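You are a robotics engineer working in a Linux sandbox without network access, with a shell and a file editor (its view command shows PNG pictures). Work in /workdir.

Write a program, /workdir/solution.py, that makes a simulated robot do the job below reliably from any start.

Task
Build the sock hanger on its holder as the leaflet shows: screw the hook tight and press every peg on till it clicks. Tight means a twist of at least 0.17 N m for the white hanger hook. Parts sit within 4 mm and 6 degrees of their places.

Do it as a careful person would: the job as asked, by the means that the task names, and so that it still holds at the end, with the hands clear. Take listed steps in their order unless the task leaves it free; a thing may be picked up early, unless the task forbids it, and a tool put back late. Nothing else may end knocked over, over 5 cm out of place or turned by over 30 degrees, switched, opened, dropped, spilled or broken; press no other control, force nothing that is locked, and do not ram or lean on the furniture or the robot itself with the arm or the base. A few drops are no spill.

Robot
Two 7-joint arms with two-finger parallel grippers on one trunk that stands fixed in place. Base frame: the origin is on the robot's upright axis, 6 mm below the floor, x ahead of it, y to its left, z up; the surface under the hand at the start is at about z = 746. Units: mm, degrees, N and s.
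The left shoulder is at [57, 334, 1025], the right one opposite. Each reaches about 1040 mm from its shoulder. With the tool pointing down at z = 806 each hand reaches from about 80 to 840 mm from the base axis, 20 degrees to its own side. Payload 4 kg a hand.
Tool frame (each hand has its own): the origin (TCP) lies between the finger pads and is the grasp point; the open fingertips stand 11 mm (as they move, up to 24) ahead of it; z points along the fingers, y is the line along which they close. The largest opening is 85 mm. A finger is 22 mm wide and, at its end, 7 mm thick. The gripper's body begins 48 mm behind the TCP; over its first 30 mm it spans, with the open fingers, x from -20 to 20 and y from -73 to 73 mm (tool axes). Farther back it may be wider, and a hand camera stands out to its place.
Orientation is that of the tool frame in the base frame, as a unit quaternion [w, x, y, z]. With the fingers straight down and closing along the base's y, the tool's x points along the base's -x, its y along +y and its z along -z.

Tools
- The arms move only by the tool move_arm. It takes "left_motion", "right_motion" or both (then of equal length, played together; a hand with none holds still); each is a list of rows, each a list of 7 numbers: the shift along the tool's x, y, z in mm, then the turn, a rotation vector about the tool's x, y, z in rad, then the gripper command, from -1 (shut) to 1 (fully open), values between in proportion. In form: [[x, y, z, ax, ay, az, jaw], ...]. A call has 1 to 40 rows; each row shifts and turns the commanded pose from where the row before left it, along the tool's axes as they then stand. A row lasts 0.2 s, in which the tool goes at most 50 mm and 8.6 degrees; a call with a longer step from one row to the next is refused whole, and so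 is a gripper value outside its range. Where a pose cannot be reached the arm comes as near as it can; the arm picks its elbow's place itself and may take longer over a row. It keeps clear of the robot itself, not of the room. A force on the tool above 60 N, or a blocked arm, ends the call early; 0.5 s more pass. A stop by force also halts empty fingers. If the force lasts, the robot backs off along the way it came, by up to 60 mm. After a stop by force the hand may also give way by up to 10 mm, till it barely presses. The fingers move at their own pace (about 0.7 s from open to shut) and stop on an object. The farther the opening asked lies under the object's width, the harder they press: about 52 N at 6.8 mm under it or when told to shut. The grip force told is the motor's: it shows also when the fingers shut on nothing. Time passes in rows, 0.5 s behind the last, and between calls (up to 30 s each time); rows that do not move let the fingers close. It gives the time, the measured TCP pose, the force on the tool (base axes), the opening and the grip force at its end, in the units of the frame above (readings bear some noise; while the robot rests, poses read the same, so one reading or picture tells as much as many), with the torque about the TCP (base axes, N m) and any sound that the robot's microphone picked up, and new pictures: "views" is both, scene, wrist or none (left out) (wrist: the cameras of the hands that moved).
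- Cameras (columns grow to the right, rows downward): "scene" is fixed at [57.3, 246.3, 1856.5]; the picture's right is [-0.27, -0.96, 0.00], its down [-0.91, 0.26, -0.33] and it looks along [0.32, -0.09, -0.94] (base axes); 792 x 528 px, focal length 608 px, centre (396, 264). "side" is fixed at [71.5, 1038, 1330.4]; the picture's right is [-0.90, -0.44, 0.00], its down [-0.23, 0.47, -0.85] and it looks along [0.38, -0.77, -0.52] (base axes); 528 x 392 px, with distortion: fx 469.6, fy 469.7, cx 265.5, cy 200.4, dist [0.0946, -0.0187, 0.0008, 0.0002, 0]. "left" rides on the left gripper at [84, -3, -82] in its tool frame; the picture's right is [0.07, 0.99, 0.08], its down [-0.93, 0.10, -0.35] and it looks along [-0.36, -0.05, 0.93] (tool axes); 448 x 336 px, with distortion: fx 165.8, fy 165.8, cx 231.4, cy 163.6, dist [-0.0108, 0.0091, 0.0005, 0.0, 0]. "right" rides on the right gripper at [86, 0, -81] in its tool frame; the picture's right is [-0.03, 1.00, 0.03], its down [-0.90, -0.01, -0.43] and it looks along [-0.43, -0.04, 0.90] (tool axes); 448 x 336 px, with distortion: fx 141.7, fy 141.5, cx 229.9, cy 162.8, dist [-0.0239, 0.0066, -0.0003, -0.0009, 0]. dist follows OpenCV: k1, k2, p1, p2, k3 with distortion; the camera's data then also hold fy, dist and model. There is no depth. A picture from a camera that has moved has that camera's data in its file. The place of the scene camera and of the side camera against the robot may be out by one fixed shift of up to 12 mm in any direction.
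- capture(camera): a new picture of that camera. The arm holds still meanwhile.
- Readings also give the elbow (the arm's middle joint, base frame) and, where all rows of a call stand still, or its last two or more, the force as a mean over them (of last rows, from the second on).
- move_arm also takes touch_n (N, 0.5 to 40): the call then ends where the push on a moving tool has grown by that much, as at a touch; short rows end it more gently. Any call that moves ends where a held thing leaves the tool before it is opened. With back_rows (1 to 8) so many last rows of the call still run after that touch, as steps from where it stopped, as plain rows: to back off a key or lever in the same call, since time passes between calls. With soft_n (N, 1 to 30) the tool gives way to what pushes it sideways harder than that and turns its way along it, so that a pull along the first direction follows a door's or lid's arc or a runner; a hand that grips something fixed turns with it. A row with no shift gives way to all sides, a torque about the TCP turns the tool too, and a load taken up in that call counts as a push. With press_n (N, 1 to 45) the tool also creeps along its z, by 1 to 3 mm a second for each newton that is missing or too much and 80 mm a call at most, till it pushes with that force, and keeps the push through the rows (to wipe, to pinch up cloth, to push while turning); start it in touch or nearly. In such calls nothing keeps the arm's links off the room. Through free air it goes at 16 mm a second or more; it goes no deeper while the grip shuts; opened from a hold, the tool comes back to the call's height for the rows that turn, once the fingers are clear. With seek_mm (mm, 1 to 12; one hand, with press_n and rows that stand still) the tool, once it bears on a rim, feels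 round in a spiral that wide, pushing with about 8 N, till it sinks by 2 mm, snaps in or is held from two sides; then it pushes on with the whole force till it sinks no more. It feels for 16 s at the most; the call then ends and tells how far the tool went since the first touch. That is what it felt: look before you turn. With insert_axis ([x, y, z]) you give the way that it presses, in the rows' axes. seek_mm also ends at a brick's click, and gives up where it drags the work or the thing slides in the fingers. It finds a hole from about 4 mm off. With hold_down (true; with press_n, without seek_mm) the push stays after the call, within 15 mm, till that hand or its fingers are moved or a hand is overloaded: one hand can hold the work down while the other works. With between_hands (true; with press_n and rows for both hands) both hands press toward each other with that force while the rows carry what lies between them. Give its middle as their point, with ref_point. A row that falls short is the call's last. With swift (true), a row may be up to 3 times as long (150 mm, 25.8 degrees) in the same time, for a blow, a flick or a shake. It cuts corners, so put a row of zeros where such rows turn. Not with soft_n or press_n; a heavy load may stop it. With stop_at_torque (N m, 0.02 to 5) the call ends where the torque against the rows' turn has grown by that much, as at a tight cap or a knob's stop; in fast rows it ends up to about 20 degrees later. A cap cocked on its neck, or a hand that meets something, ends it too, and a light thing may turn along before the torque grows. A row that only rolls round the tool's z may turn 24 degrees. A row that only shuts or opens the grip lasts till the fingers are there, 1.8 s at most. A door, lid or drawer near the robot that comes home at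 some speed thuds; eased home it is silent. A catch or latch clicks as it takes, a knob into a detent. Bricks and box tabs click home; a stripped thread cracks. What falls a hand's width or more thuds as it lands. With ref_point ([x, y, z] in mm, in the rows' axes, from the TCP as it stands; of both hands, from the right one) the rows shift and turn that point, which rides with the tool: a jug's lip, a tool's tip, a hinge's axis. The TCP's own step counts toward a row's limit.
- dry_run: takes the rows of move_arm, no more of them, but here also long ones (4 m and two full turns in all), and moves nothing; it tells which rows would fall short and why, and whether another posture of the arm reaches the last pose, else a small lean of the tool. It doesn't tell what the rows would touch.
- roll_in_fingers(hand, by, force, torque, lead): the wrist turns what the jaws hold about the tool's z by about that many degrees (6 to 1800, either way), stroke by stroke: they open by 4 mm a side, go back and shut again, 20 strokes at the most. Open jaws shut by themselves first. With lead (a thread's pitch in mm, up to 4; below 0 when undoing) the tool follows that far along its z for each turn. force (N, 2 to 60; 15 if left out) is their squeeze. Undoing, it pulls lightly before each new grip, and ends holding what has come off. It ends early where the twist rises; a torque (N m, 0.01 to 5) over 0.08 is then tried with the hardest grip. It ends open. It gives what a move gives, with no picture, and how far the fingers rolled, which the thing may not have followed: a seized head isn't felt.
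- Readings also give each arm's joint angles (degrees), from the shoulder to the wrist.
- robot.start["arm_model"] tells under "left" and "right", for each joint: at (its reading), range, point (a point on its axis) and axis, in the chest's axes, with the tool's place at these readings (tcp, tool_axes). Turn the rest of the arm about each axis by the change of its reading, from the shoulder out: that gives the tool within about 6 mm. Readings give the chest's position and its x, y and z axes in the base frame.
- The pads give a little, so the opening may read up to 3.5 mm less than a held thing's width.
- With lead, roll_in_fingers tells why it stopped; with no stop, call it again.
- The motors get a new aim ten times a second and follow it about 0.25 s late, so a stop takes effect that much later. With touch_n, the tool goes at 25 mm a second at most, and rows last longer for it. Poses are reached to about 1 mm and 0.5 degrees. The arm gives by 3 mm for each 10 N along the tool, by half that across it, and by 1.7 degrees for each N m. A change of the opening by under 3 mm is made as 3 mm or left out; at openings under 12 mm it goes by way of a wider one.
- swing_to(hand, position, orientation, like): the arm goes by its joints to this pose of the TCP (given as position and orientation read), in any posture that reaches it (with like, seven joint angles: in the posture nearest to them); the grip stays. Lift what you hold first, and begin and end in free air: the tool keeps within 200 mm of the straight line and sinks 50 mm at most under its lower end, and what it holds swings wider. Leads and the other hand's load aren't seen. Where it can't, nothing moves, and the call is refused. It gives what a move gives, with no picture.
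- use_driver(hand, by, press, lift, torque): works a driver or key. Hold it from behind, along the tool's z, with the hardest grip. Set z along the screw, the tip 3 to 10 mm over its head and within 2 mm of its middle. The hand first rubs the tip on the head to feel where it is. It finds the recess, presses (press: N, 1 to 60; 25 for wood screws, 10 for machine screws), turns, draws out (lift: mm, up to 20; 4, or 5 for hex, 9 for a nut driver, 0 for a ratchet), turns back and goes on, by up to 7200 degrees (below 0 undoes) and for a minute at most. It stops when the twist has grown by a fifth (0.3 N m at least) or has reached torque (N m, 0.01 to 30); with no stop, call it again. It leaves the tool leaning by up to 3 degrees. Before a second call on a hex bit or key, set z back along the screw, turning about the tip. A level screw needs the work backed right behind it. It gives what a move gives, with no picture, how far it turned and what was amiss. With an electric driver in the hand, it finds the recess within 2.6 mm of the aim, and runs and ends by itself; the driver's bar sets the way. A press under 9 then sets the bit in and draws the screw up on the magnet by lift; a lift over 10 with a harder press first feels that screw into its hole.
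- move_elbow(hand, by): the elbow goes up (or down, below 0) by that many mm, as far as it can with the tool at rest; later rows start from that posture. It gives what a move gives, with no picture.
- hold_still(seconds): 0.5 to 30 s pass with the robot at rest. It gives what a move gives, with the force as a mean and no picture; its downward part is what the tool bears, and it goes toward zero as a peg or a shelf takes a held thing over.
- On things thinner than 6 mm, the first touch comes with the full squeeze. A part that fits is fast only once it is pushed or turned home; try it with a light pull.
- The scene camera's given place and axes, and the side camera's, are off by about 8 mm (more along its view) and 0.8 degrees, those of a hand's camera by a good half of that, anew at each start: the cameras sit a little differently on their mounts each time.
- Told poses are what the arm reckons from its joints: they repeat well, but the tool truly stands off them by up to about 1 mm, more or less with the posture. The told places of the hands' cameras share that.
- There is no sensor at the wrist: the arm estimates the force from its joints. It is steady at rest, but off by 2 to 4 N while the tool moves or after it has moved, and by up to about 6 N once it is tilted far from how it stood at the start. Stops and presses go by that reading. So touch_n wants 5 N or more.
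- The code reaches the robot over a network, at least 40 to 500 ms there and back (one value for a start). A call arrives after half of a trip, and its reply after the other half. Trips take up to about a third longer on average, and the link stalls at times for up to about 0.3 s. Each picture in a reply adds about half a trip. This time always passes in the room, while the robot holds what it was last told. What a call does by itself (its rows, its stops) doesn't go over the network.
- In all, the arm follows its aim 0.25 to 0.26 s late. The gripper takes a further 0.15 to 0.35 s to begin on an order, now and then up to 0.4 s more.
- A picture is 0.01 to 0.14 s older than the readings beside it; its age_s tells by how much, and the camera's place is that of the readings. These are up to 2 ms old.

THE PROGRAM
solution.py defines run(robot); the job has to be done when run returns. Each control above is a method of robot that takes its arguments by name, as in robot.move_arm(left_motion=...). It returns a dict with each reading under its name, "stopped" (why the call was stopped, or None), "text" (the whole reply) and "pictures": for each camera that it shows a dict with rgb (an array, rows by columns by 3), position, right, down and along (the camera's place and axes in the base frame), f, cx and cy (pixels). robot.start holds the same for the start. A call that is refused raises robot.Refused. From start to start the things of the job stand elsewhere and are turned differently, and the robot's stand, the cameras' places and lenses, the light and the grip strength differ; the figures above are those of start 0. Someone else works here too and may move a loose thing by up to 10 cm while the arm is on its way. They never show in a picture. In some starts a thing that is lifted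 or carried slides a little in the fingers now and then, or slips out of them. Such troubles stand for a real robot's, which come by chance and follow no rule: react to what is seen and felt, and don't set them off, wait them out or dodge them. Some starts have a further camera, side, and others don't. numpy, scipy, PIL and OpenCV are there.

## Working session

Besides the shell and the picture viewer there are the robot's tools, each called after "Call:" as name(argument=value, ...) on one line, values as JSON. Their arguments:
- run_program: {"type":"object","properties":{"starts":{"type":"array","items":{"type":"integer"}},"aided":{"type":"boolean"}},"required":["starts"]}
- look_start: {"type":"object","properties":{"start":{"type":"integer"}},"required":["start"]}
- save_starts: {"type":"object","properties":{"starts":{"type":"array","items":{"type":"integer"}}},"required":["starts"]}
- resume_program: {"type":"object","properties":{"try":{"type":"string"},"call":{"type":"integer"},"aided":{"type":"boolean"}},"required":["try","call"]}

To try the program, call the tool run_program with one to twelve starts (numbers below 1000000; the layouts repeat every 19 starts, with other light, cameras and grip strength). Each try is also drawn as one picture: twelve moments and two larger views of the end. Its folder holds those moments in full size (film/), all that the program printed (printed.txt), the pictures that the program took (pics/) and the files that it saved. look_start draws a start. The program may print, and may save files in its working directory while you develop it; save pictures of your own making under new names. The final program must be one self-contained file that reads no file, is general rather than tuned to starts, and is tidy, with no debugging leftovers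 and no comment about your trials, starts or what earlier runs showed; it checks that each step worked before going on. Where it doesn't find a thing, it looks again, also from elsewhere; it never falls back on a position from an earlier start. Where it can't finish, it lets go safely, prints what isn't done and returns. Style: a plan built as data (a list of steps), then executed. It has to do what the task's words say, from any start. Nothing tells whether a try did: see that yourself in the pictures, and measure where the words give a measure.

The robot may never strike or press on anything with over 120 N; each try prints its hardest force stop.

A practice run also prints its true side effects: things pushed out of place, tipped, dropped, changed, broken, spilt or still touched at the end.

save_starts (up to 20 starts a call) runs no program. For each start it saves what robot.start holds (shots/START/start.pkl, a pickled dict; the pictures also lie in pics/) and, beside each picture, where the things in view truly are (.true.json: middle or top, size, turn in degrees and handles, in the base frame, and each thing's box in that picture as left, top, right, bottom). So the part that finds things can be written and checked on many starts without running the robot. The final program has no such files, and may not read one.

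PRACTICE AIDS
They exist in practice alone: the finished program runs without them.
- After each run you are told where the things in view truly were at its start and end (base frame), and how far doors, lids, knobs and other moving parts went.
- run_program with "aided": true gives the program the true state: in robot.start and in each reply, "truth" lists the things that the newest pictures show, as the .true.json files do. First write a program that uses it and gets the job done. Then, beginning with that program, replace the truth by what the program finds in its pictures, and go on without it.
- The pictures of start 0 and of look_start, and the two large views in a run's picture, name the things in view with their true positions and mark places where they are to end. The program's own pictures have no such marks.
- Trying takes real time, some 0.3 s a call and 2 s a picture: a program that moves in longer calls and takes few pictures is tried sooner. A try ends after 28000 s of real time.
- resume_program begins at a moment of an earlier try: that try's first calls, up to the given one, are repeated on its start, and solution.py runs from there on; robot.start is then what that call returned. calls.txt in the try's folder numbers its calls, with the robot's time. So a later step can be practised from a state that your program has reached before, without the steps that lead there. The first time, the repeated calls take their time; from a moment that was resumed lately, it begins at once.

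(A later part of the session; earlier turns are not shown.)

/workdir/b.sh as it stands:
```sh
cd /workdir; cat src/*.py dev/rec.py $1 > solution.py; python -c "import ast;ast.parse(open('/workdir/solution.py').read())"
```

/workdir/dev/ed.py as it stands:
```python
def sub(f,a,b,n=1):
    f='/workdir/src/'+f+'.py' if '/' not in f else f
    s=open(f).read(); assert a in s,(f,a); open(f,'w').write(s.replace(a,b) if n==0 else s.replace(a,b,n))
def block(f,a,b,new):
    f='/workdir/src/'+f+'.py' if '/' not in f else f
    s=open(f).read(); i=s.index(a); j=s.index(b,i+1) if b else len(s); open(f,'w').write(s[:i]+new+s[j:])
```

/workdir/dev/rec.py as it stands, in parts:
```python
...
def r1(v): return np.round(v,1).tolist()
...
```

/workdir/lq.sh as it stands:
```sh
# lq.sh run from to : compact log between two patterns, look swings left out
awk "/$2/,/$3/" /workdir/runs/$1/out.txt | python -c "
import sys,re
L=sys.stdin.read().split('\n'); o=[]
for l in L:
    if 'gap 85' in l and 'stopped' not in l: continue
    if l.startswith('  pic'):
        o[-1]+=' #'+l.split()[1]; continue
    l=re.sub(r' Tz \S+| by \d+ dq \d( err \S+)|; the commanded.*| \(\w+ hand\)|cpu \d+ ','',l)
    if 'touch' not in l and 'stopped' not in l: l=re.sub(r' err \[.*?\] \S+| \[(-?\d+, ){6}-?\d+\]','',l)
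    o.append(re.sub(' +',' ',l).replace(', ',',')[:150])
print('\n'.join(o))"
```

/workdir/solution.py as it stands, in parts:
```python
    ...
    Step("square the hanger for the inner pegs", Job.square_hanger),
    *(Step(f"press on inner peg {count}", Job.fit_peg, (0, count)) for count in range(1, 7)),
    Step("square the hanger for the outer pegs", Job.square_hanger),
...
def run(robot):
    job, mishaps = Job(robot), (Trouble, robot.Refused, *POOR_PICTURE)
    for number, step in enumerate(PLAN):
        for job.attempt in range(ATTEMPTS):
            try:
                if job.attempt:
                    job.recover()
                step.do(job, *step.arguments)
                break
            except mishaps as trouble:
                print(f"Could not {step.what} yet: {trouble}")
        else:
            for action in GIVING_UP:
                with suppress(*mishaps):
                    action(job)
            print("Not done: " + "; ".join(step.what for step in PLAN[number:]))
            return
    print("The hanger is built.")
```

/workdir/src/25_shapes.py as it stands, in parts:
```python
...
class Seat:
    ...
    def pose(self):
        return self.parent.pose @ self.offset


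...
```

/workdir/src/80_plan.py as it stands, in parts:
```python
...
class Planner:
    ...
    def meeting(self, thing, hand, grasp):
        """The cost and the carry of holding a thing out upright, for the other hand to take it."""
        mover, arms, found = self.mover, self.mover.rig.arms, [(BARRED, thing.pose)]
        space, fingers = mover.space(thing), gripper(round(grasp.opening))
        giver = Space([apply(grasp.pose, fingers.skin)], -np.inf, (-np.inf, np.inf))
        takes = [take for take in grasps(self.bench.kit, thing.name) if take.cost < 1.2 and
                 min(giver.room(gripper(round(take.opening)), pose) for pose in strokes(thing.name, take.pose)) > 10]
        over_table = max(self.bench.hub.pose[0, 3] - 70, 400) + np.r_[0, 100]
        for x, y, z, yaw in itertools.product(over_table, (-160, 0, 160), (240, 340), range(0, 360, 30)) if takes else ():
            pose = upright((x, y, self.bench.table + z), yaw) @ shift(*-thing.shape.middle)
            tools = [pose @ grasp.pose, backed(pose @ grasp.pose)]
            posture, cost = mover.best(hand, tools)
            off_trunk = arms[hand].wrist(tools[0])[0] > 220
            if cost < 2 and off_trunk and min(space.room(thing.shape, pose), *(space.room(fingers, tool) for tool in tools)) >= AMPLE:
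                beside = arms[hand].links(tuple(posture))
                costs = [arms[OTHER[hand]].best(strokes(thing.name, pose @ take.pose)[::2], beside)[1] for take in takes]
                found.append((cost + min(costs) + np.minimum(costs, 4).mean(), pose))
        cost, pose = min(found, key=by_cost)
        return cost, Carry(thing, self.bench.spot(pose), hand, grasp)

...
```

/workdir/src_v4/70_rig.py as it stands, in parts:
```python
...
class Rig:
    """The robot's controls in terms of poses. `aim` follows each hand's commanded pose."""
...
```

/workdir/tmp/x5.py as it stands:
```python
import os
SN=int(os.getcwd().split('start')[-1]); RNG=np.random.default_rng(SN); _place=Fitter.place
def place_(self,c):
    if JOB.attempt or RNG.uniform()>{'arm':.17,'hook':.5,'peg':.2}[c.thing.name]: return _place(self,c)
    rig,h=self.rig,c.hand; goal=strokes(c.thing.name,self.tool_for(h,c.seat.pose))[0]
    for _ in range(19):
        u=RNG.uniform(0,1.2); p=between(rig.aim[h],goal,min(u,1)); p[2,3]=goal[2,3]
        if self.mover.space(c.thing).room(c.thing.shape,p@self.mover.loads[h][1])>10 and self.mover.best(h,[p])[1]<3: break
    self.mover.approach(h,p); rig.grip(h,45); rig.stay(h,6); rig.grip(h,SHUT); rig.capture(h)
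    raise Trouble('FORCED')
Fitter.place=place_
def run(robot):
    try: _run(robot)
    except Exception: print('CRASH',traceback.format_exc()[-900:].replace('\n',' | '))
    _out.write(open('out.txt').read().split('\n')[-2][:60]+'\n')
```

```bash
cd /workdir && cat > tmp/e1.py <<'E'
import sys; sys.path.insert(0,'dev')
from ed import *
sub('80_plan','self.bench.hub.pose[0, 3] - 70, 400','self.bench.hub.pose[0, 3] - 40, 400')
sub('tmp/x5.py','if JOB.attempt or RNG','if SN<168 or JOB.attempt or RNG')
open('dev/rec.py','a').write('''
_init2=Rig.__init__
class Spy:
    def __init__(s,r): s.r=r
    def __getattr__(s,k): return getattr(s.r,k)
    def swing_to(s,**k):
        try: return s.r.swing_to(**k)
        except s.r.Refused as e: print('  REFUSED',k['hand'][0],r1(k['position']),np.round(k['like']).astype(int).tolist(),str(e)[:150]); raise
Rig.__init__=lambda s,r:_init2(s,Spy(r))
''')
E
python tmp/e1.py; tail -n 25 dev/rec.py | head -16; sh b.sh tmp/x5.py
```

```text
def init_(self,robot): _init(self,robot); self.rig.job=self; globals()['JOB']=self
Job.__init__=init_
def _step(s):
    def do(job,*a): print('STEP',s.what,job.attempt,f'cpu {time.process_time():.0f} call {NC[0]}')
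    def do2(job,*a):
        do(job,*a)
        try: return getattr(Job,s.do.__name__)(job,*a)
        except POOR_PICTURE: print('CRASH',traceback.format_exc()[-700:].replace('\n',' | ')); raise
    return s._replace(do=do2)
PLAN=[_step(s) for s in PLAN]
_run=run
def run(robot):
    try: _run(robot)
    except Exception: print('CRASH',traceback.format_exc()[-900:].replace('\n',' | '))
    for l in open('out.txt'):
        if l[:4] in('Coul','Not ','CRAS','The '): _out.write(l[:900 if l[1]=='R' else 130].rstrip()+'\n')
```

Call:
run_program(starts=[159,161,166,168,169,170,171,172,173,174], aided=true)

```text
start 159: the program ran to its end; ended at 1489 s after 562 calls; force stops 0; side effects: none; picture: runs/042_start159/film.png
truly, at the start (base frame, mm): teal hanger arm middle [312.0, 390.0, 750.0], turned -171.0 degrees; teal hanger arm middle [257.0, 66.0, 750.0], turned -128.0 degrees; teal hanger arm middle [306.0, 330.0, 750.0], turned -8.0 degrees; teal hanger arm middle [579.0, -57.0, 750.0], turned -62.0 degrees; teal hanger arm middle [544.0, 183.0, 750.0], turned 156.0 degrees; teal hanger arm middle [483.0, 387.0, 750.0], turned 111.0 degrees; white hanger hook middle [358.0, 223.0, 771.0], turned -14.0 degrees; pink sock peg middle [365.0, -275.0, 786.0], turned -94.0 degrees; pink sock peg middle [492.0, -243.0, 786.0], turned -105.0 degrees; pink sock peg middle [370.0, -174.0, 786.0], turned -94.0 degrees; pink sock peg middle [554.0, -207.0, 786.0], turned -105.0 degrees; pink sock peg middle [541.0, -256.0, 786.0], turned -102.0 degrees; pink sock peg middle [319.0, -172.0, 786.0], turned -94.0 degrees; yellow sock peg middle [367.0, -225.0, 786.0], turned -93.0 degrees; yellow sock peg middle [567.0, -158.0, 786.0], turned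 -103.0 degrees; yellow sock peg middle [317.0, -222.0, 786.0], turned -93.0 degrees
truly, at the end (base frame, mm): teal hanger arm middle [346.0, 72.0, 840.0], turned 149.0 degrees; teal hanger arm middle [344.0, -9.0, 840.0], turned -152.0 degrees; teal hanger arm middle [415.0, -52.0, 840.0], turned -90.0 degrees; teal hanger arm middle [485.0, -13.0, 840.0], turned -31.0 degrees; teal hanger arm middle [417.0, 111.0, 840.0], turned 89.0 degrees; teal hanger arm middle [487.0, 69.0, 840.0], turned 30.0 degrees; white hanger hook middle [415.0, 29.0, 904.0], turned 139.0 degrees; pink sock peg middle [332.0, -10.0, 814.0], turned -152.0 degrees; pink sock peg middle [339.0, 82.0, 814.0], turned 150.0 degrees; pink sock peg middle [492.0, -22.0, 814.0], turned -30.0 degrees; pink sock peg middle [498.0, 70.0, 814.0], turned 29.0 degrees; pink sock peg middle [422.0, 122.0, 814.0], turned 91.0 degrees; pink sock peg middle [410.0, -63.0, 814.0], turned -91.0 degrees; yellow sock peg middle [536.0, 92.0, 814.0], turned 30.0 degrees; yellow sock peg middle [423.0, 165.0, 814.0], turned 91.0 degrees; yellow sock peg middle [530.0, -44.0, 814.0], turned -31.0 degrees
The hanger is built.

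start 161: the program ran to its end; ended at 1979 s after 705 calls; force stops 0; side effects: none; picture: runs/042_start161/film.png
truly, at the start (base frame, mm): teal hanger arm middle [387.0, 174.0, 746.0], turned -9.0 degrees; teal hanger arm middle [408.0, 397.0, 746.0], turned 152.0 degrees; teal hanger arm middle [249.0, 352.0, 746.0], turned 103.0 degrees; teal hanger arm middle [286.0, 98.0, 746.0], turned 175.0 degrees; teal hanger arm middle [559.0, -44.0, 746.0], turned -93.0 degrees; teal hanger arm middle [551.0, 134.0, 746.0], turned -115.0 degrees; white hanger hook middle [360.0, 270.0, 768.0], turned -14.0 degrees; pink sock peg middle [562.0, -231.0, 784.0], turned -128.0 degrees; pink sock peg middle [360.0, -373.0, 784.0], turned -58.0 degrees; pink sock peg middle [302.0, -283.0, 784.0], turned -58.0 degrees; pink sock peg middle [331.0, -328.0, 784.0], turned -58.0 degrees; pink sock peg middle [286.0, -357.0, 784.0], turned -58.0 degrees; pink sock peg middle [314.0, -402.0, 784.0], turned -58.0 degrees; yellow sock peg middle [257.0, -311.0, 784.0], turned -58.0 degrees; yellow sock peg middle [530.0, -273.0, 784.0], turned -128.0 degrees; yellow sock peg middle [497.0, -316.0, 784.0], turned -128.0 degrees
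truly, at the end (base frame, mm): teal hanger arm middle [481.0, -93.0, 841.0], turned -31.0 degrees; teal hanger arm middle [482.0, -6.0, 841.0], turned 30.0 degrees; teal hanger arm middle [407.0, 38.0, 841.0], turned 90.0 degrees; teal hanger arm middle [332.0, -4.0, 841.0], turned 149.0 degrees; teal hanger arm middle [406.0, -135.0, 841.0], turned -90.0 degrees; teal hanger arm middle [333.0, -92.0, 841.0], turned -149.0 degrees; white hanger hook middle [407.0, -49.0, 908.0], turned -67.0 degrees; pink sock peg middle [401.0, -147.0, 814.0], turned -89.0 degrees; pink sock peg middle [320.0, -94.0, 814.0], turned -149.0 degrees; pink sock peg middle [488.0, -103.0, 814.0], turned -31.0 degrees; pink sock peg middle [325.0, 6.0, 814.0], turned 149.0 degrees; pink sock peg middle [494.0, -4.0, 814.0], turned 30.0 degrees; pink sock peg middle [412.0, 49.0, 814.0], turned 90.0 degrees; yellow sock peg middle [527.0, -127.0, 814.0], turned -32.0 degrees; yellow sock peg middle [412.0, 96.0, 814.0], turned 91.0 degrees; yellow sock peg middle [534.0, 19.0, 814.0], turned 31.0 degrees
The hanger is built.

start 166: the program ran to its end; ended at 1615 s after 641 calls; force stops 0; side effects: none; picture: runs/042_start166/film.png
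truly, at the start (base frame, mm): teal hanger arm middle [662.0, 182.0, 760.0], turned -12.0 degrees; teal hanger arm middle [586.0, 263.0, 760.0], turned 7.0 degrees; teal hanger arm middle [478.0, 148.0, 760.0], turned -87.0 degrees; teal hanger arm middle [758.0, 333.0, 760.0], turned 171.0 degrees; teal hanger arm middle [439.0, 341.0, 760.0], turned 58.0 degrees; teal hanger arm middle [772.0, 186.0, 760.0], turned 92.0 degrees; white hanger hook middle [549.0, -334.0, 782.0], turned 116.0 degrees; pink sock peg middle [590.0, 405.0, 798.0], turned 118.0 degrees; pink sock peg middle [770.0, -283.0, 798.0], turned -101.0 degrees; pink sock peg middle [568.0, 331.0, 798.0], turned 118.0 degrees; pink sock peg middle [760.0, -337.0, 798.0], turned -101.0 degrees; pink sock peg middle [696.0, -380.0, 798.0], turned -101.0 degrees; pink sock peg middle [750.0, -390.0, 798.0], turned -101.0 degrees; yellow sock peg middle [706.0, -326.0, 798.0], turned -101.0 degrees; yellow sock peg middle [616.0, 357.0, 798.0], turned 118.0 degrees; yellow sock peg middle [717.0, -273.0, 798.0], turned -101.0 degrees
truly, at the end (base frame, mm): teal hanger arm middle [543.0, 19.0, 857.0], turned 157.0 degrees; teal hanger arm middle [704.0, -52.0, 857.0], turned -24.0 degrees; teal hanger arm middle [633.0, -104.0, 857.0], turned -84.0 degrees; teal hanger arm middle [552.0, -68.0, 857.0], turned -144.0 degrees; teal hanger arm middle [694.0, 36.0, 857.0], turned 37.0 degrees; teal hanger arm middle [613.0, 72.0, 857.0], turned 97.0 degrees; white hanger hook middle [623.0, -16.0, 926.0], turned 89.0 degrees; pink sock peg middle [706.0, 39.0, 829.0], turned 38.0 degrees; pink sock peg middle [539.0, -71.0, 829.0], turned -143.0 degrees; pink sock peg middle [618.0, 84.0, 829.0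], turned 97.0 degrees; pink sock peg middle [629.0, -116.0, 829.0], turned -86.0 degrees; pink sock peg middle [534.0, 28.0, 829.0], turned 158.0 degrees; pink sock peg middle [712.0, -61.0, 829.0], turned -23.0 degrees; yellow sock peg middle [634.0, -163.0, 829.0], turned -84.0 degrees; yellow sock peg middle [491.0, 47.0, 829.0], turned 157.0 degrees; yellow sock peg middle [501.0, -98.0, 829.0], turned -147.0 degrees
The hanger is built.

start 168: the program ran to its end; ended at 2215 s after 667 calls; force stops 0; side effects: hanger top is still touched; picture: runs/042_start168/film.png
truly, at the start (base frame, mm): teal hanger arm middle [391.0, 150.0, 742.0], turned -9.0 degrees; teal hanger arm middle [414.0, 279.0, 742.0], turned -9.0 degrees; teal hanger arm middle [311.0, 399.0, 742.0], turned -149.0 degrees; teal hanger arm middle [550.0, 114.0, 742.0], turned 146.0 degrees; teal hanger arm middle [312.0, 102.0, 742.0], turned -161.0 degrees; teal hanger arm middle [579.0, 226.0, 742.0], turned 51.0 degrees; white hanger hook middle [363.0, -239.0, 763.0], turned -70.0 degrees; yellow sock peg middle [478.0, 377.0, 779.0], turned 20.0 degrees; yellow sock peg middle [580.0, -111.0, 779.0], turned -103.0 degrees; yellow sock peg middle [631.0, -125.0, 779.0], turned -103.0 degrees; yellow sock peg middle [528.0, 396.0, 779.0], turned 20.0 degrees; yellow sock peg middle [577.0, 414.0, 779.0], turned 20.0 degrees; yellow sock peg middle [554.0, -214.0, 779.0], turned -103.0 degrees; pink sock peg middle [460.0, 427.0, 779.0], turned 18.0 degrees; pink sock peg middle [509.0, 445.0, 779.0], turned 18.0 degrees; pink sock peg middle [567.0, -163.0, 779.0], turned -105.0 degrees
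truly, at the end (base frame, mm): teal hanger arm middle [508.0, 27.0, 835.0], turned 29.0 degrees; teal hanger arm middle [430.0, -98.0, 835.0], turned -91.0 degrees; teal hanger arm middle [357.0, -53.0, 835.0], turned -152.0 degrees; teal hanger arm middle [440.0, 72.0, 834.0], turned 84.0 degrees; teal hanger arm middle [362.0, 36.0, 834.0], turned 144.0 degrees; teal hanger arm middle [505.0, -58.0, 835.0], turned -32.0 degrees; white hanger hook middle [160.0, -134.0, 682.0], turned 47.0 degrees; yellow sock peg middle [478.0, 377.0, 779.0], turned 20.0 degrees; yellow sock peg middle [580.0, -111.0, 779.0], turned -103.0 degrees; yellow sock peg middle [631.0, -125.0, 779.0], turned -103.0 degrees; yellow sock peg middle [528.0, 396.0, 779.0], turned 20.0 degrees; yellow sock peg middle [577.0, 414.0, 779.0], turned 20.0 degrees; yellow sock peg middle [554.0, -214.0, 779.0], turned -103.0 degrees; pink sock peg middle [460.0, 427.0, 779.0], turned 18.0 degrees; pink sock peg middle [509.0, 445.0, 779.0], turned 18.0 degrees; pink sock peg middle [567.0, -163.0, 779.0], turned -105.0 degrees
Not done: set the hook on the hub; screw the hook tight; squ

start 169: the program ran to its end; ended at 1769 s after 712 calls; force stops 0; side effects: none; picture: runs/042_start169/film.png
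truly, at the start (base frame, mm): teal hanger arm middle [436.0, 297.0, 758.0], turned 5.0 degrees; teal hanger arm middle [465.0, 214.0, 758.0], turned -25.0 degrees; teal hanger arm middle [357.0, 357.0, 758.0], turned 9.0 degrees; teal hanger arm middle [519.0, 247.0, 758.0], turned -3.0 degrees; teal hanger arm middle [630.0, 53.0, 758.0], turned 97.0 degrees; teal hanger arm middle [496.0, 409.0, 758.0], turned -129.0 degrees; white hanger hook middle [331.0, -94.0, 779.0], turned 100.0 degrees; pink sock peg middle [590.0, 400.0, 795.0], turned -56.0 degrees; pink sock peg middle [548.0, -250.0, 795.0], turned 118.0 degrees; pink sock peg middle [572.0, -297.0, 795.0], turned 118.0 degrees; pink sock peg middle [663.0, 386.0, 795.0], turned -56.0 degrees; pink sock peg middle [692.0, 342.0, 795.0], turned -56.0 degrees; pink sock peg middle [571.0, -179.0, 795.0], turned 118.0 degrees; yellow sock peg middle [634.0, 430.0, 795.0], turned -57.0 degrees; yellow sock peg middle [649.0, 313.0, 795.0], turned -57.0 degrees; yellow sock peg middle [595.0, -226.0, 795.0], turned 117.0 degrees
truly, at the end (base frame, mm): teal hanger arm middle [527.0, 101.0, 851.0], turned 29.0 degrees; teal hanger arm middle [449.0, -25.0, 851.0], turned -93.0 degrees; teal hanger arm middle [377.0, 19.0, 851.0], turned -151.0 degrees; teal hanger arm middle [524.0, 16.0, 851.0], turned -31.0 degrees; teal hanger arm middle [454.0, 145.0, 851.0], turned 88.0 degrees; teal hanger arm middle [379.0, 105.0, 852.0], turned 149.0 degrees; white hanger hook middle [452.0, 60.0, 918.0], turned -135.0 degrees; pink sock peg middle [372.0, 115.0, 825.0], turned 149.0 degrees; pink sock peg middle [539.0, 102.0, 825.0], turned 30.0 degrees; pink sock peg middle [365.0, 18.0, 825.0], turned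 -150.0 degrees; pink sock peg middle [532.0, 6.0, 825.0], turned -30.0 degrees; pink sock peg middle [459.0, 156.0, 825.0], turned 90.0 degrees; pink sock peg middle [443.0, -36.0, 825.0], turned -92.0 degrees; yellow sock peg middle [333.0, 138.0, 825.0], turned 150.0 degrees; yellow sock peg middle [460.0, 201.0, 825.0], turned 82.0 degrees; yellow sock peg middle [570.0, -17.0, 825.0], turned -32.0 degrees
The hanger is built.

start 170: the program ran to its end; ended at 2731 s after 921 calls; force stops 0; side effects: none; picture: runs/042_start170/film.png
truly, at the start (base frame, mm): teal hanger arm middle [414.0, 113.0, 742.0], turned -6.0 degrees; teal hanger arm middle [405.0, 210.0, 742.0], turned 8.0 degrees; teal hanger arm middle [386.0, 331.0, 742.0], turned 82.0 degrees; teal hanger arm middle [554.0, 210.0, 742.0], turned -104.0 degrees; teal hanger arm middle [365.0, -139.0, 742.0], turned -30.0 degrees; teal hanger arm middle [653.0, 128.0, 742.0], turned -74.0 degrees; white hanger hook middle [572.0, -230.0, 763.0], turned 79.0 degrees; pink sock peg middle [390.0, -361.0, 778.0], turned -75.0 degrees; pink sock peg middle [363.0, -261.0, 778.0], turned -75.0 degrees; pink sock peg middle [340.0, -375.0, 778.0], turned -75.0 degrees; pink sock peg middle [481.0, 448.0, 778.0], turned 7.0 degrees; pink sock peg middle [313.0, -274.0, 778.0], turned -75.0 degrees; pink sock peg middle [533.0, 454.0, 778.0], turned 7.0 degrees; yellow sock peg middle [436.0, 390.0, 778.0], turned 7.0 degrees; yellow sock peg middle [430.0, 442.0, 778.0], turned 7.0 degrees; yellow sock peg middle [377.0, -311.0, 778.0], turned -75.0 degrees
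truly, at the end (base frame, mm): teal hanger arm middle [473.0, -117.0, 834.0], turned -93.0 degrees; teal hanger arm middle [554.0, 3.0, 834.0], turned 25.0 degrees; teal hanger arm middle [485.0, 51.0, 834.0], turned 85.0 degrees; teal hanger arm middle [409.0, 14.0, 834.0], turned 146.0 degrees; teal hanger arm middle [548.0, -80.0, 834.0], turned -34.0 degrees; teal hanger arm middle [403.0, -70.0, 834.0], turned -154.0 degrees; white hanger hook middle [479.0, -33.0, 900.0], turned 119.0 degrees; pink sock peg middle [403.0, 24.0, 807.0], turned 145.0 degrees; pink sock peg middle [490.0, 61.0, 807.0], turned 85.0 degrees; pink sock peg middle [566.0, 4.0, 807.0], turned 26.0 degrees; pink sock peg middle [391.0, -70.0, 807.0], turned -153.0 degrees; pink sock peg middle [468.0, -128.0, 807.0], turned -94.0 degrees; pink sock peg middle [555.0, -90.0, 807.0], turned -34.0 degrees; yellow sock peg middle [592.0, -115.0, 807.0], turned -34.0 degrees; yellow sock peg middle [351.0, -90.0, 807.0], turned -155.0 degrees; yellow sock peg middle [465.0, -173.0, 807.0], turned -96.0 degrees
The hanger is built.

start 171: the program ran to its end; ended at 2589 s after 1031 calls; force stops 0; side effects: none; picture: runs/042_start171/film.png
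truly, at the start (base frame, mm): teal hanger arm middle [283.0, 176.0, 757.0], turned -99.0 degrees; teal hanger arm middle [337.0, 344.0, 757.0], turned 180.0 degrees; teal hanger arm middle [392.0, 396.0, 757.0], turned 3.0 degrees; teal hanger arm middle [648.0, 334.0, 757.0], turned 7.0 degrees; teal hanger arm middle [611.0, 246.0, 757.0], turned -25.0 degrees; teal hanger arm middle [609.0, 445.0, 757.0], turned 62.0 degrees; white hanger hook middle [329.0, 588.0, 778.0], turned 58.0 degrees; yellow sock peg middle [653.0, -97.0, 794.0], turned -119.0 degrees; yellow sock peg middle [399.0, -66.0, 794.0], turned -101.0 degrees; yellow sock peg middle [337.0, -108.0, 794.0], turned -101.0 degrees; yellow sock peg middle [379.0, -170.0, 794.0], turned -101.0 degrees; yellow sock peg middle [628.0, -144.0, 794.0], turned -119.0 degrees; yellow sock peg middle [347.0, -56.0, 794.0], turned -101.0 degrees; pink sock peg middle [607.0, -72.0, 794.0], turned -119.0 degrees; pink sock peg middle [389.0, -118.0, 794.0], turned -101.0 degrees; pink sock peg middle [581.0, -119.0, 794.0], turned -119.0 degrees
truly, at the end (base frame, mm): teal hanger arm middle [379.0, 118.0, 851.0], turned -151.0 degrees; teal hanger arm middle [382.0, 205.0, 851.0], turned 147.0 degrees; teal hanger arm middle [452.0, 74.0, 851.0], turned -91.0 degrees; teal hanger arm middle [530.0, 199.0, 851.0], turned 28.0 degrees; teal hanger arm middle [527.0, 115.0, 851.0], turned -31.0 degrees; teal hanger arm middle [457.0, 245.0, 851.0], turned 88.0 degrees; white hanger hook middle [454.0, 159.0, 918.0], turned -107.0 degrees; yellow sock peg middle [447.0, 63.0, 824.0], turned -92.0 degrees; yellow sock peg middle [463.0, 256.0, 824.0], turned 89.0 degrees; yellow sock peg middle [542.0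, 200.0, 824.0], turned 30.0 degrees; yellow sock peg middle [367.0, 117.0, 824.0], turned -151.0 degrees; yellow sock peg middle [534.0, 105.0, 824.0], turned -32.0 degrees; yellow sock peg middle [375.0, 215.0, 824.0], turned 148.0 degrees; pink sock peg middle [582.0, 222.0, 824.0], turned 29.0 degrees; pink sock peg middle [336.0, 240.0, 824.0], turned 147.0 degrees; pink sock peg middle [327.0, 95.0, 824.0], turned -153.0 degrees
The hanger is built.

start 172: the program ran to its end; ended at 3733 s after 1440 calls; force stops 0; side effects: none; picture: runs/042_start172/film.png
truly, at the start (base frame, mm): teal hanger arm middle [552.0, 155.0, 761.0], turned 10.0 degrees; teal hanger arm middle [485.0, 271.0, 761.0], turned 25.0 degrees; teal hanger arm middle [709.0, 191.0, 761.0], turned -4.0 degrees; teal hanger arm middle [469.0, -156.0, 761.0], turned -52.0 degrees; teal hanger arm middle [434.0, 351.0, 761.0], turned 96.0 degrees; teal hanger arm middle [502.0, 502.0, 761.0], turned 145.0 degrees; white hanger hook middle [703.0, -226.0, 781.0], turned -95.0 degrees; pink sock peg middle [756.0, 352.0, 797.0], turned -97.0 degrees; pink sock peg middle [794.0, 244.0, 797.0], turned -97.0 degrees; pink sock peg middle [750.0, 301.0, 797.0], turned -97.0 degrees; pink sock peg middle [536.0, -371.0, 797.0], turned -90.0 degrees; pink sock peg middle [743.0, 250.0, 797.0], turned -97.0 degrees; pink sock peg middle [534.0, -269.0, 797.0], turned -90.0 degrees; yellow sock peg middle [483.0, -270.0, 797.0], turned -89.0 degrees; yellow sock peg middle [807.0, 345.0, 797.0], turned -96.0 degrees; yellow sock peg middle [484.0, -321.0, 797.0], turned -89.0 degrees
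truly, at the end (base frame, mm): teal hanger arm middle [686.0, -46.0, 851.0], turned -28.0 degrees; teal hanger arm middle [685.0, 35.0, 851.0], turned 30.0 degrees; teal hanger arm middle [614.0, 76.0, 851.0], turned 90.0 degrees; teal hanger arm middle [615.0, -89.0, 851.0], turned -89.0 degrees; teal hanger arm middle [542.0, 34.0, 851.0], turned 151.0 degrees; teal hanger arm middle [543.0, -49.0, 851.0], turned -149.0 degrees; white hanger hook middle [614.0, -7.0, 916.0], turned -178.0 degrees; pink sock peg middle [535.0, 43.0, 825.0], turned 149.0 degrees; pink sock peg middle [619.0, 87.0, 825.0], turned 90.0 degrees; pink sock peg middle [697.0, 36.0, 825.0], turned 30.0 degrees; pink sock peg middle [693.0, -56.0, 825.0], turned -29.0 degrees; pink sock peg middle [532.0, -51.0, 825.0], turned -149.0 degrees; pink sock peg middle [610.0, -100.0, 825.0], turned -89.0 degrees; yellow sock peg middle [735.0, 58.0, 825.0], turned 32.0 degrees; yellow sock peg middle [494.0, -73.0, 825.0], turned -149.0 degrees; yellow sock peg middle [611.0, -144.0, 825.0], turned -88.0 degrees
The hanger is built.

start 173: the program ran to its end; ended at 2054 s after 830 calls; force stops 0; side effects: none; picture: runs/042_start173/film.png
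truly, at the start (base frame, mm): teal hanger arm middle [346.0, 400.0, 749.0], turned 84.0 degrees; teal hanger arm middle [406.0, 327.0, 749.0], turned -94.0 degrees; teal hanger arm middle [372.0, 187.0, 749.0], turned 177.0 degrees; teal hanger arm middle [276.0, -18.0, 749.0], turned -100.0 degrees; teal hanger arm middle [523.0, 203.0, 749.0], turned -25.0 degrees; teal hanger arm middle [573.0, 314.0, 749.0], turned -33.0 degrees; white hanger hook middle [544.0, 406.0, 769.0], turned -12.0 degrees; yellow sock peg middle [305.0, -215.0, 785.0], turned -98.0 degrees; yellow sock peg middle [432.0, -135.0, 785.0], turned -60.0 degrees; yellow sock peg middle [481.0, -223.0, 785.0], turned -60.0 degrees; yellow sock peg middle [351.0, -270.0, 785.0], turned -96.0 degrees; yellow sock peg middle [476.0, -110.0, 785.0], turned -60.0 degrees; yellow sock peg middle [300.0, -266.0, 785.0], turned -96.0 degrees; pink sock peg middle [295.0, -316.0, 785.0], turned -97.0 degrees; pink sock peg middle [356.0, -220.0, 785.0], turned -97.0 degrees; pink sock peg middle [525.0, -199.0, 785.0], turned -61.0 degrees
truly, at the end (base frame, mm): teal hanger arm middle [505.0, 75.0, 839.0], turned 27.0 degrees; teal hanger arm middle [365.0, 85.0, 839.0], turned 146.0 degrees; teal hanger arm middle [500.0, -6.0, 839.0], turned -33.0 degrees; teal hanger arm middle [359.0, 4.0, 839.0], turned -155.0 degrees; teal hanger arm middle [438.0, 121.0, 839.0], turned 86.0 degrees; teal hanger arm middle [426.0, -42.0, 839.0], turned -94.0 degrees; white hanger hook middle [432.0, 39.0, 903.0], turned 143.0 degrees; yellow sock peg middle [421.0, -53.0, 813.0], turned -94.0 degrees; yellow sock peg middle [445.0, 131.0, 813.0], turned 86.0 degrees; yellow sock peg middle [358.0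, 95.0, 813.0], turned 147.0 degrees; yellow sock peg middle [517.0, 76.0, 813.0], turned 27.0 degrees; yellow sock peg middle [347.0, 3.0, 813.0], turned -154.0 degrees; yellow sock peg middle [507.0, -16.0, 813.0], turned -33.0 degrees; pink sock peg middle [418.0, -96.0, 813.0], turned -97.0 degrees; pink sock peg middle [307.0, -15.0, 813.0], turned -155.0 degrees; pink sock peg middle [556.0, 96.0, 813.0], turned 25.0 degrees
The hanger is built.

start 174: the program ran to its end; ended at 2692 s after 1038 calls; force stops 0; side effects: none; picture: runs/042_start174/film.png
truly, at the start (base frame, mm): teal hanger arm middle [311.0, 13.0, 749.0], turned -64.0 degrees; teal hanger arm middle [396.0, 347.0, 749.0], turned 71.0 degrees; teal hanger arm middle [262.0, 401.0, 749.0], turned 133.0 degrees; teal hanger arm middle [516.0, 259.0, 749.0], turned -45.0 degrees; teal hanger arm middle [605.0, 331.0, 749.0], turned 97.0 degrees; teal hanger arm middle [555.0, 489.0, 749.0], turned -24.0 degrees; white hanger hook middle [574.0, -42.0, 769.0], turned 83.0 degrees; pink sock peg middle [318.0, 644.0, 784.0], turned -139.0 degrees; pink sock peg middle [313.0, 573.0, 784.0], turned -139.0 degrees; pink sock peg middle [280.0, 611.0, 784.0], turned -139.0 degrees; pink sock peg middle [337.0, -203.0, 784.0], turned -60.0 degrees; pink sock peg middle [243.0, 578.0, 784.0], turned -139.0 degrees; pink sock peg middle [311.0, -160.0, 784.0], turned -60.0 degrees; yellow sock peg middle [351.0, 606.0, 784.0], turned -138.0 degrees; yellow sock peg middle [328.0, -92.0, 784.0], turned -59.0 degrees; yellow sock peg middle [286.0, -117.0, 784.0], turned -59.0 degrees
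truly, at the end (base frame, mm): teal hanger arm middle [474.0, 94.0, 837.0], turned -28.0 degrees; teal hanger arm middle [472.0, 173.0, 837.0], turned 30.0 degrees; teal hanger arm middle [333.0, 172.0, 837.0], turned 150.0 degrees; teal hanger arm middle [404.0, 52.0, 837.0], turned -90.0 degrees; teal hanger arm middle [402.0, 212.0, 837.0], turned 90.0 degrees; teal hanger arm middle [334.0, 92.0, 837.0], turned -150.0 degrees; white hanger hook middle [403.0, 132.0, 900.0], turned -75.0 degrees; pink sock peg middle [407.0, 223.0, 812.0], turned 92.0 degrees; pink sock peg middle [481.0, 85.0, 812.0], turned -24.0 degrees; pink sock peg middle [484.0, 174.0, 812.0], turned 31.0 degrees; pink sock peg middle [399.0, 41.0, 812.0], turned -91.0 degrees; pink sock peg middle [322.0, 90.0, 812.0], turned -150.0 degrees; pink sock peg middle [326.0, 181.0, 812.0], turned 150.0 degrees; yellow sock peg middle [289.0, 203.0, 812.0], turned 150.0 degrees; yellow sock peg middle [407.0, 266.0, 811.0], turned 92.0 degrees; yellow sock peg middle [285.0, 69.0, 811.0], turned -150.0 degrees
The hanger is built.
```

```bash
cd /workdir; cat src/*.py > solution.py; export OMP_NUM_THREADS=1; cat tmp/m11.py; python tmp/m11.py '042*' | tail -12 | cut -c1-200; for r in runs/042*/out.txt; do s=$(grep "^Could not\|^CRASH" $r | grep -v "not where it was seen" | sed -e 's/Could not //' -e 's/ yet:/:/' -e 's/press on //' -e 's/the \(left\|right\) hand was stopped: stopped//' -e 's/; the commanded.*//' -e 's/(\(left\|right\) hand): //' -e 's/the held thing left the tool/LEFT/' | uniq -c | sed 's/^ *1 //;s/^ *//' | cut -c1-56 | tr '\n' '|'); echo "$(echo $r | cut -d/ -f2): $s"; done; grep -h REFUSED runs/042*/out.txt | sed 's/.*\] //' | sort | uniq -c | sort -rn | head
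```

```text
import glob,re,sys,collections
H=collections.defaultdict(collections.Counter)
for d in sorted(glob.glob('/workdir/runs/'+sys.argv[1])):
    step='';w='';last=None;sl=''
    for l in open(d+'/out.txt'):
        if l.startswith('STEP'):
            if last and 'peg' in step:
                m=re.search(r'true(\[.*?\]) (\S+) t(\d+)',last)
                if m and abs(eval(m[1])[0])<20:
                    H['w13' if w<15 else 'w20'][int(m[2])]+=1; H['tilt'][int(m[3])]+=1
                    if abs(int(m[2]))>=3 or int(m[3])>=3: print(d[-12:],step[14:26],w,last[8:45],'|',sl[13:80].strip())
            step=l;last=None
        if '> choose' in l and 'tilt' in l: w=int(l.split()[-1])
        if '> check' in l: last=l
        if '> sight_load' in l: sl=l
for k,v in H.items(): print(k,sorted(v.items()))
042_start169 outer peg 4  20  true[0.7, 0.8, 0.5] 1 t3 [-0.3, 0.6, | true[1.1, -0.8, 2.9] 1 t1 [-0.7, 0.0, -0.0, 0.0, 0.7, -0.0] q0.88
042_start169 outer peg 5  20  true[-0.3, 1.8, 0.5] -6 t2 [0.2, -0. | true[-1.1, -0.2, 0.7] -6 t0 [1.4, -0.1, 0.0, 0.0, 0.9, 0.0] q0.64
042_start170 outer peg 6  20  true[-0.4, 0.6, -0.1] -3 t1 [-0.6, 0 | true[-0.6, 0.4, 0.5] -2 t1 [0.3, 0.6, 0.0, 0.1, 1.0, 0.0] q0.96
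042_start171 inner peg 3  20  true[-0.2, 2.2, 1.9] 0 t3 [0.1, -0.0 | true[-0.1, -0.1, 3.3] 1 t2 [-0.2, -0.0, -0.0, -0.0, 0.0, 0.0] q0.4
042_start172 outer peg 3  19  true[0.7, 0.4, -0.3] 3 t1 [-0.3, 0.2 | true[0.8, -0.4, -1.7] 1 t2 [-1.6, -0.3, -0.0, -0.0, 2.5, -0.0] q0.
042_start173 outer peg 2  19  true[0.6, 0.0, -0.2] -3 t1 [-0.1, 0. | true[1.2, -0.7, 3.4] -3 t1 [-0.1, 0.2, -0.0, -0.0, -2.0, -0.1] q0.
042_start174 inner peg 3  19  true[0.3, 0.3, 0.4] 3 t0 [-0.3, 0.4, | true[-0.7, 0.3, -1.8] 4 t1 [0.4, 0.0, 0.0, -0.0, 0.8, -0.0] q0.58
w20 [(-6, 1), (-3, 2), (-2, 5), (-1, 9), (0, 26), (1, 24), (2, 5), (3, 2)]
tilt [(0, 57), (1, 12), (2, 10), (3, 2)]
w13 [(-1, 2), (0, 2), (1, 3)]
042_start159: 
042_start161: outer peg 4:  LEFT|outer peg 4: no free way for the right hand|
042_start166: outer peg 1:  in row 1 LEFT|
042_start168: fit arm 2: FORCED|fit arm 6: FORCED|set the hook on the hub: FORCED|11 set the hook on the hub: not found: 1 hook|
042_start169: inner peg 3: FORCED|outer peg 5: FORCED|
042_start170: set the hook on the hub: FORCED|set the hook on the hub:  in row 4 LEFT|inner peg 5: FORCED|outer peg 1: FORCED|outer peg 2: FORCED|outer peg 3:  LEFT|outer peg 4: FORCED|
042_start171: fit arm 1: FORCED|set the hook on the hub: FORCED|
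042_start172: fit arm 4:  LEFT|set the hook on the hub: FORCED|inner peg 1: FORCED|inner peg 2: FORCED|6 inner peg 6: the other hand cannot take the peg over|inner peg 6:  LEFT|inner peg 6: the other hand cannot take the peg over|outer peg 2: FORCED|
042_start173: fit arm 1: FORCED|set the hook on the hub: FORCED|inner peg 5: FORCED|outer peg 2: FORCED|
042_start174: fit arm 5: FORCED|inner peg 3: FORCED|inner peg 4: FORCED|outer peg 2: FORCED|outer peg 4: the peg does not click|outer peg 6: FORCED|
     56 it found no way there; nothing moved
```

```bash
cd /workdir && sh lq.sh 042_start169 'outer peg 5 0' 'outer peg 6 0' | grep -v "swing\|move" | cut -c1-210; echo; sh lq.sh 042_start172 'inner peg 6 0' 'square the hanger for the outer' | grep -v "swing\|move\|lower\|REFUSED" | cut -c1-150 | head -48; echo; n=$(grep -n "no free way" runs/042_start161/out.txt | head -1 | cut -d: -f1); sed -n "$((n-30)),$((n))p" runs/042_start161/out.txt | grep "choose\|REFUSED" | cut -c1-130 | head -8
```

```text
STEP press on outer peg 5 0 call 610
 > choose left at [649.2,312.4,794.6] to [458.2,201.1,868.6] arm tilt 0 w 20
 > confirm true[-0.2,0.3,0.5] 2 t0 [-0.1,0.4,-0.0,0.2,-0.2,-2.5] q0.77
Could not press on outer peg 5 yet: FORCED
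STEP press on outer peg 5 1 call 623 #97 #98 #99 #100
 > search_round [569.4,262.8,837.1] [] peg true[-0.7,-0.0,0.7] -0 t80 False
 > choose left at [560.9,320.5,753.8] to [409.2,-164.8,1131.2] holder tilt 80 w 17
 > choose right at [411.7,-159.0,1087.6] to [458.2,201.1,868.6] arm tilt 0 w 20
 > confirm true[-2.4,-0.6,0.4] -6 t1 [2.1,-0.7,0.0,0.1,0.3,5.9] q0.45
 > sight_load true[-1.1,-0.2,0.7] -6 t0 [1.4,-0.1,0.0,0.0,0.9,0.0] q0.64
 > sight skew -1.6 true[0.4,1.1,-1.0] 0 t0 [-0.7,0.5,-0.9] q0.96
 > lower True [0.4,-0.1,0.8,-0.0,0.0,0.0]
 > press 16.0 True [0.4,0.7,4.8]
 > sight skew -0.4 true[0.4,0.6,-1.0] -0 t2 [0.2,-0.1,-0.3] q0.99
 > check true[-0.3,1.8,0.5] -6 t2 [0.2,-0.1,-0.3] q0.99
STEP press on outer peg 6 0 call 677


STEP press on inner peg 6 0 call 725
 > choose left at [749.3,301.3,796.4] to [522.2,341.1,837.7] holder tilt 50 w 17
 > search_round [525.4,338.2,792.9] [] peg true[-0.1,-0.4,-0.3] 1 t85 False
 > choose left at [461.6,308.7,759.0] to [578.8,160.0,1032.9] holder tilt 82 w 17
 > choose ? AttributeError("'NoneType' object has no attribute 'hand'")
Could not press on inner peg 6 yet: the other hand cannot take the peg over
STEP press on inner peg 6 1 call 771 #130 #131 #132 #133
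 > search_round [526.5,337.2,762.9] [] peg true[0.0,0.1,0.2] 1 t85 False
 > choose left at [526.2,336.0,759.0] to [578.0,-157.3,1032.9] holder tilt 102 w 17
 > choose ? AttributeError("'NoneType' object has no attribute 'hand'")
Could not press on inner peg 6 yet: the other hand cannot take the peg over
STEP press on inner peg 6 2 call 812 #137 #138 #139 #140
 > search_round [525.9,336.4,760.9] [] peg true[0.1,0.0,0.8] 1 t85 False
 > choose left at [527.2,336.7,759.0] to [578.8,160.0,1032.9] holder tilt 82 w 17
 > choose ? AttributeError("'NoneType' object has no attribute 'hand'")
Could not press on inner peg 6 yet: the other hand cannot take the peg over
STEP press on inner peg 6 3 call 846 #144 #145 #146 #147
 > search_round [523.6,336.5,763.3] [] peg true[-0.0,0.2,0.1] 1 t85 False
 > choose left at [523.8,336.2,759.0] to [578.0,-157.3,1032.9] holder tilt 82 w 17
 > choose ? AttributeError("'NoneType' object has no attribute 'hand'")
Could not press on inner peg 6 yet: the other hand cannot take the peg over
STEP press on inner peg 6 4 call 884
 > search_round [527.0,336.3,764.6] [] peg true[-0.1,0.5,-0.3] 0 t85 False
 > choose left at [528.4,336.8,759.0] to [578.0,-157.3,1032.9] holder tilt 62 w 17
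 > choose ? AttributeError("'NoneType' object has no attribute 'hand'")
Could not press on inner peg 6 yet: the other hand cannot take the peg over
STEP press on inner peg 6 5 call 924 #158 #159 #160 #161
 > search_round [528.4,336.6,760.4] [] peg true[0.0,0.9,0.4] 0 t85 False
 > choose left at [530.3,336.6,759.0] to [573.3,-154.6,1032.9] holder tilt 118 w 17
 > choose ? AttributeError("'NoneType' object has no attribute 'hand'")
Could not press on inner peg 6 yet: the other hand cannot take the peg over
Could not press on inner peg 6 yet: the left hand was stopped: stopped: the held thing left the tool
STEP press on inner peg 6 7 call 966 #165 #166 #167 #168
 > search_round [495.2,340.3,828.3] [] peg true[-0.4,0.1,0.5] -0 t90 False
 > choose left at [472.2,333.6,761.9] to [567.9,-160.0,1032.9] holder tilt 90 w 17
 > choose ? AttributeError("'NoneType' object has no attribute 'hand'")
Could not press on inner peg 6 yet: the other hand cannot take the peg over
STEP press on inner peg 6 8 call 1006 #172 #173 #174 #175
 > search_round [527.6,336.3,762.1] [] peg true[0.2,0.1,0.3] 1 t90 False
 > choose left at [526.7,335.2,761.9] to [505.0,298.9,769.3] holder tilt 36 w 17
 > search_round [525.6,334.9,761.6] [] peg true[0.0,0.1,0.4] -1 t90 False
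 > choose left at [525.2,335.4,761.9] to [693.3,40.9,868.0] arm tilt 24 w 12
 > confirm true[-0.7,0.1,-0.1] -1 t90 [0.6,0.7,-0.0,0.1,0.2,0.0] q0.76
 > sight_load true[-0.2,-0.3,-0.5] 0 t1 [0.0,-0.1,-0.0,-0.0,1.2,0.0] q0.80
 > sight_load true[-0.4,-0.8,0.1] 0 t1 [0.1,0.1,0.0,0.0,-0.2,-0.0] q0.65
 > sight skew -0.7 true[0.1,-0.1,-0.8] 0 t0 [0.1,0.5,-0.8] q0.99
 > press 48.0 True [5.5,-1.9,24.3]
 > sight skew -0.1 true[0.9,-0.5,-0.8] 0 t0 [0.7,-0.3,0.1] q0.98

 > choose right at [449.5, -308.4, 748.0] to [261.0, 327.6, 755.6] holder tilt 0 w 17
```

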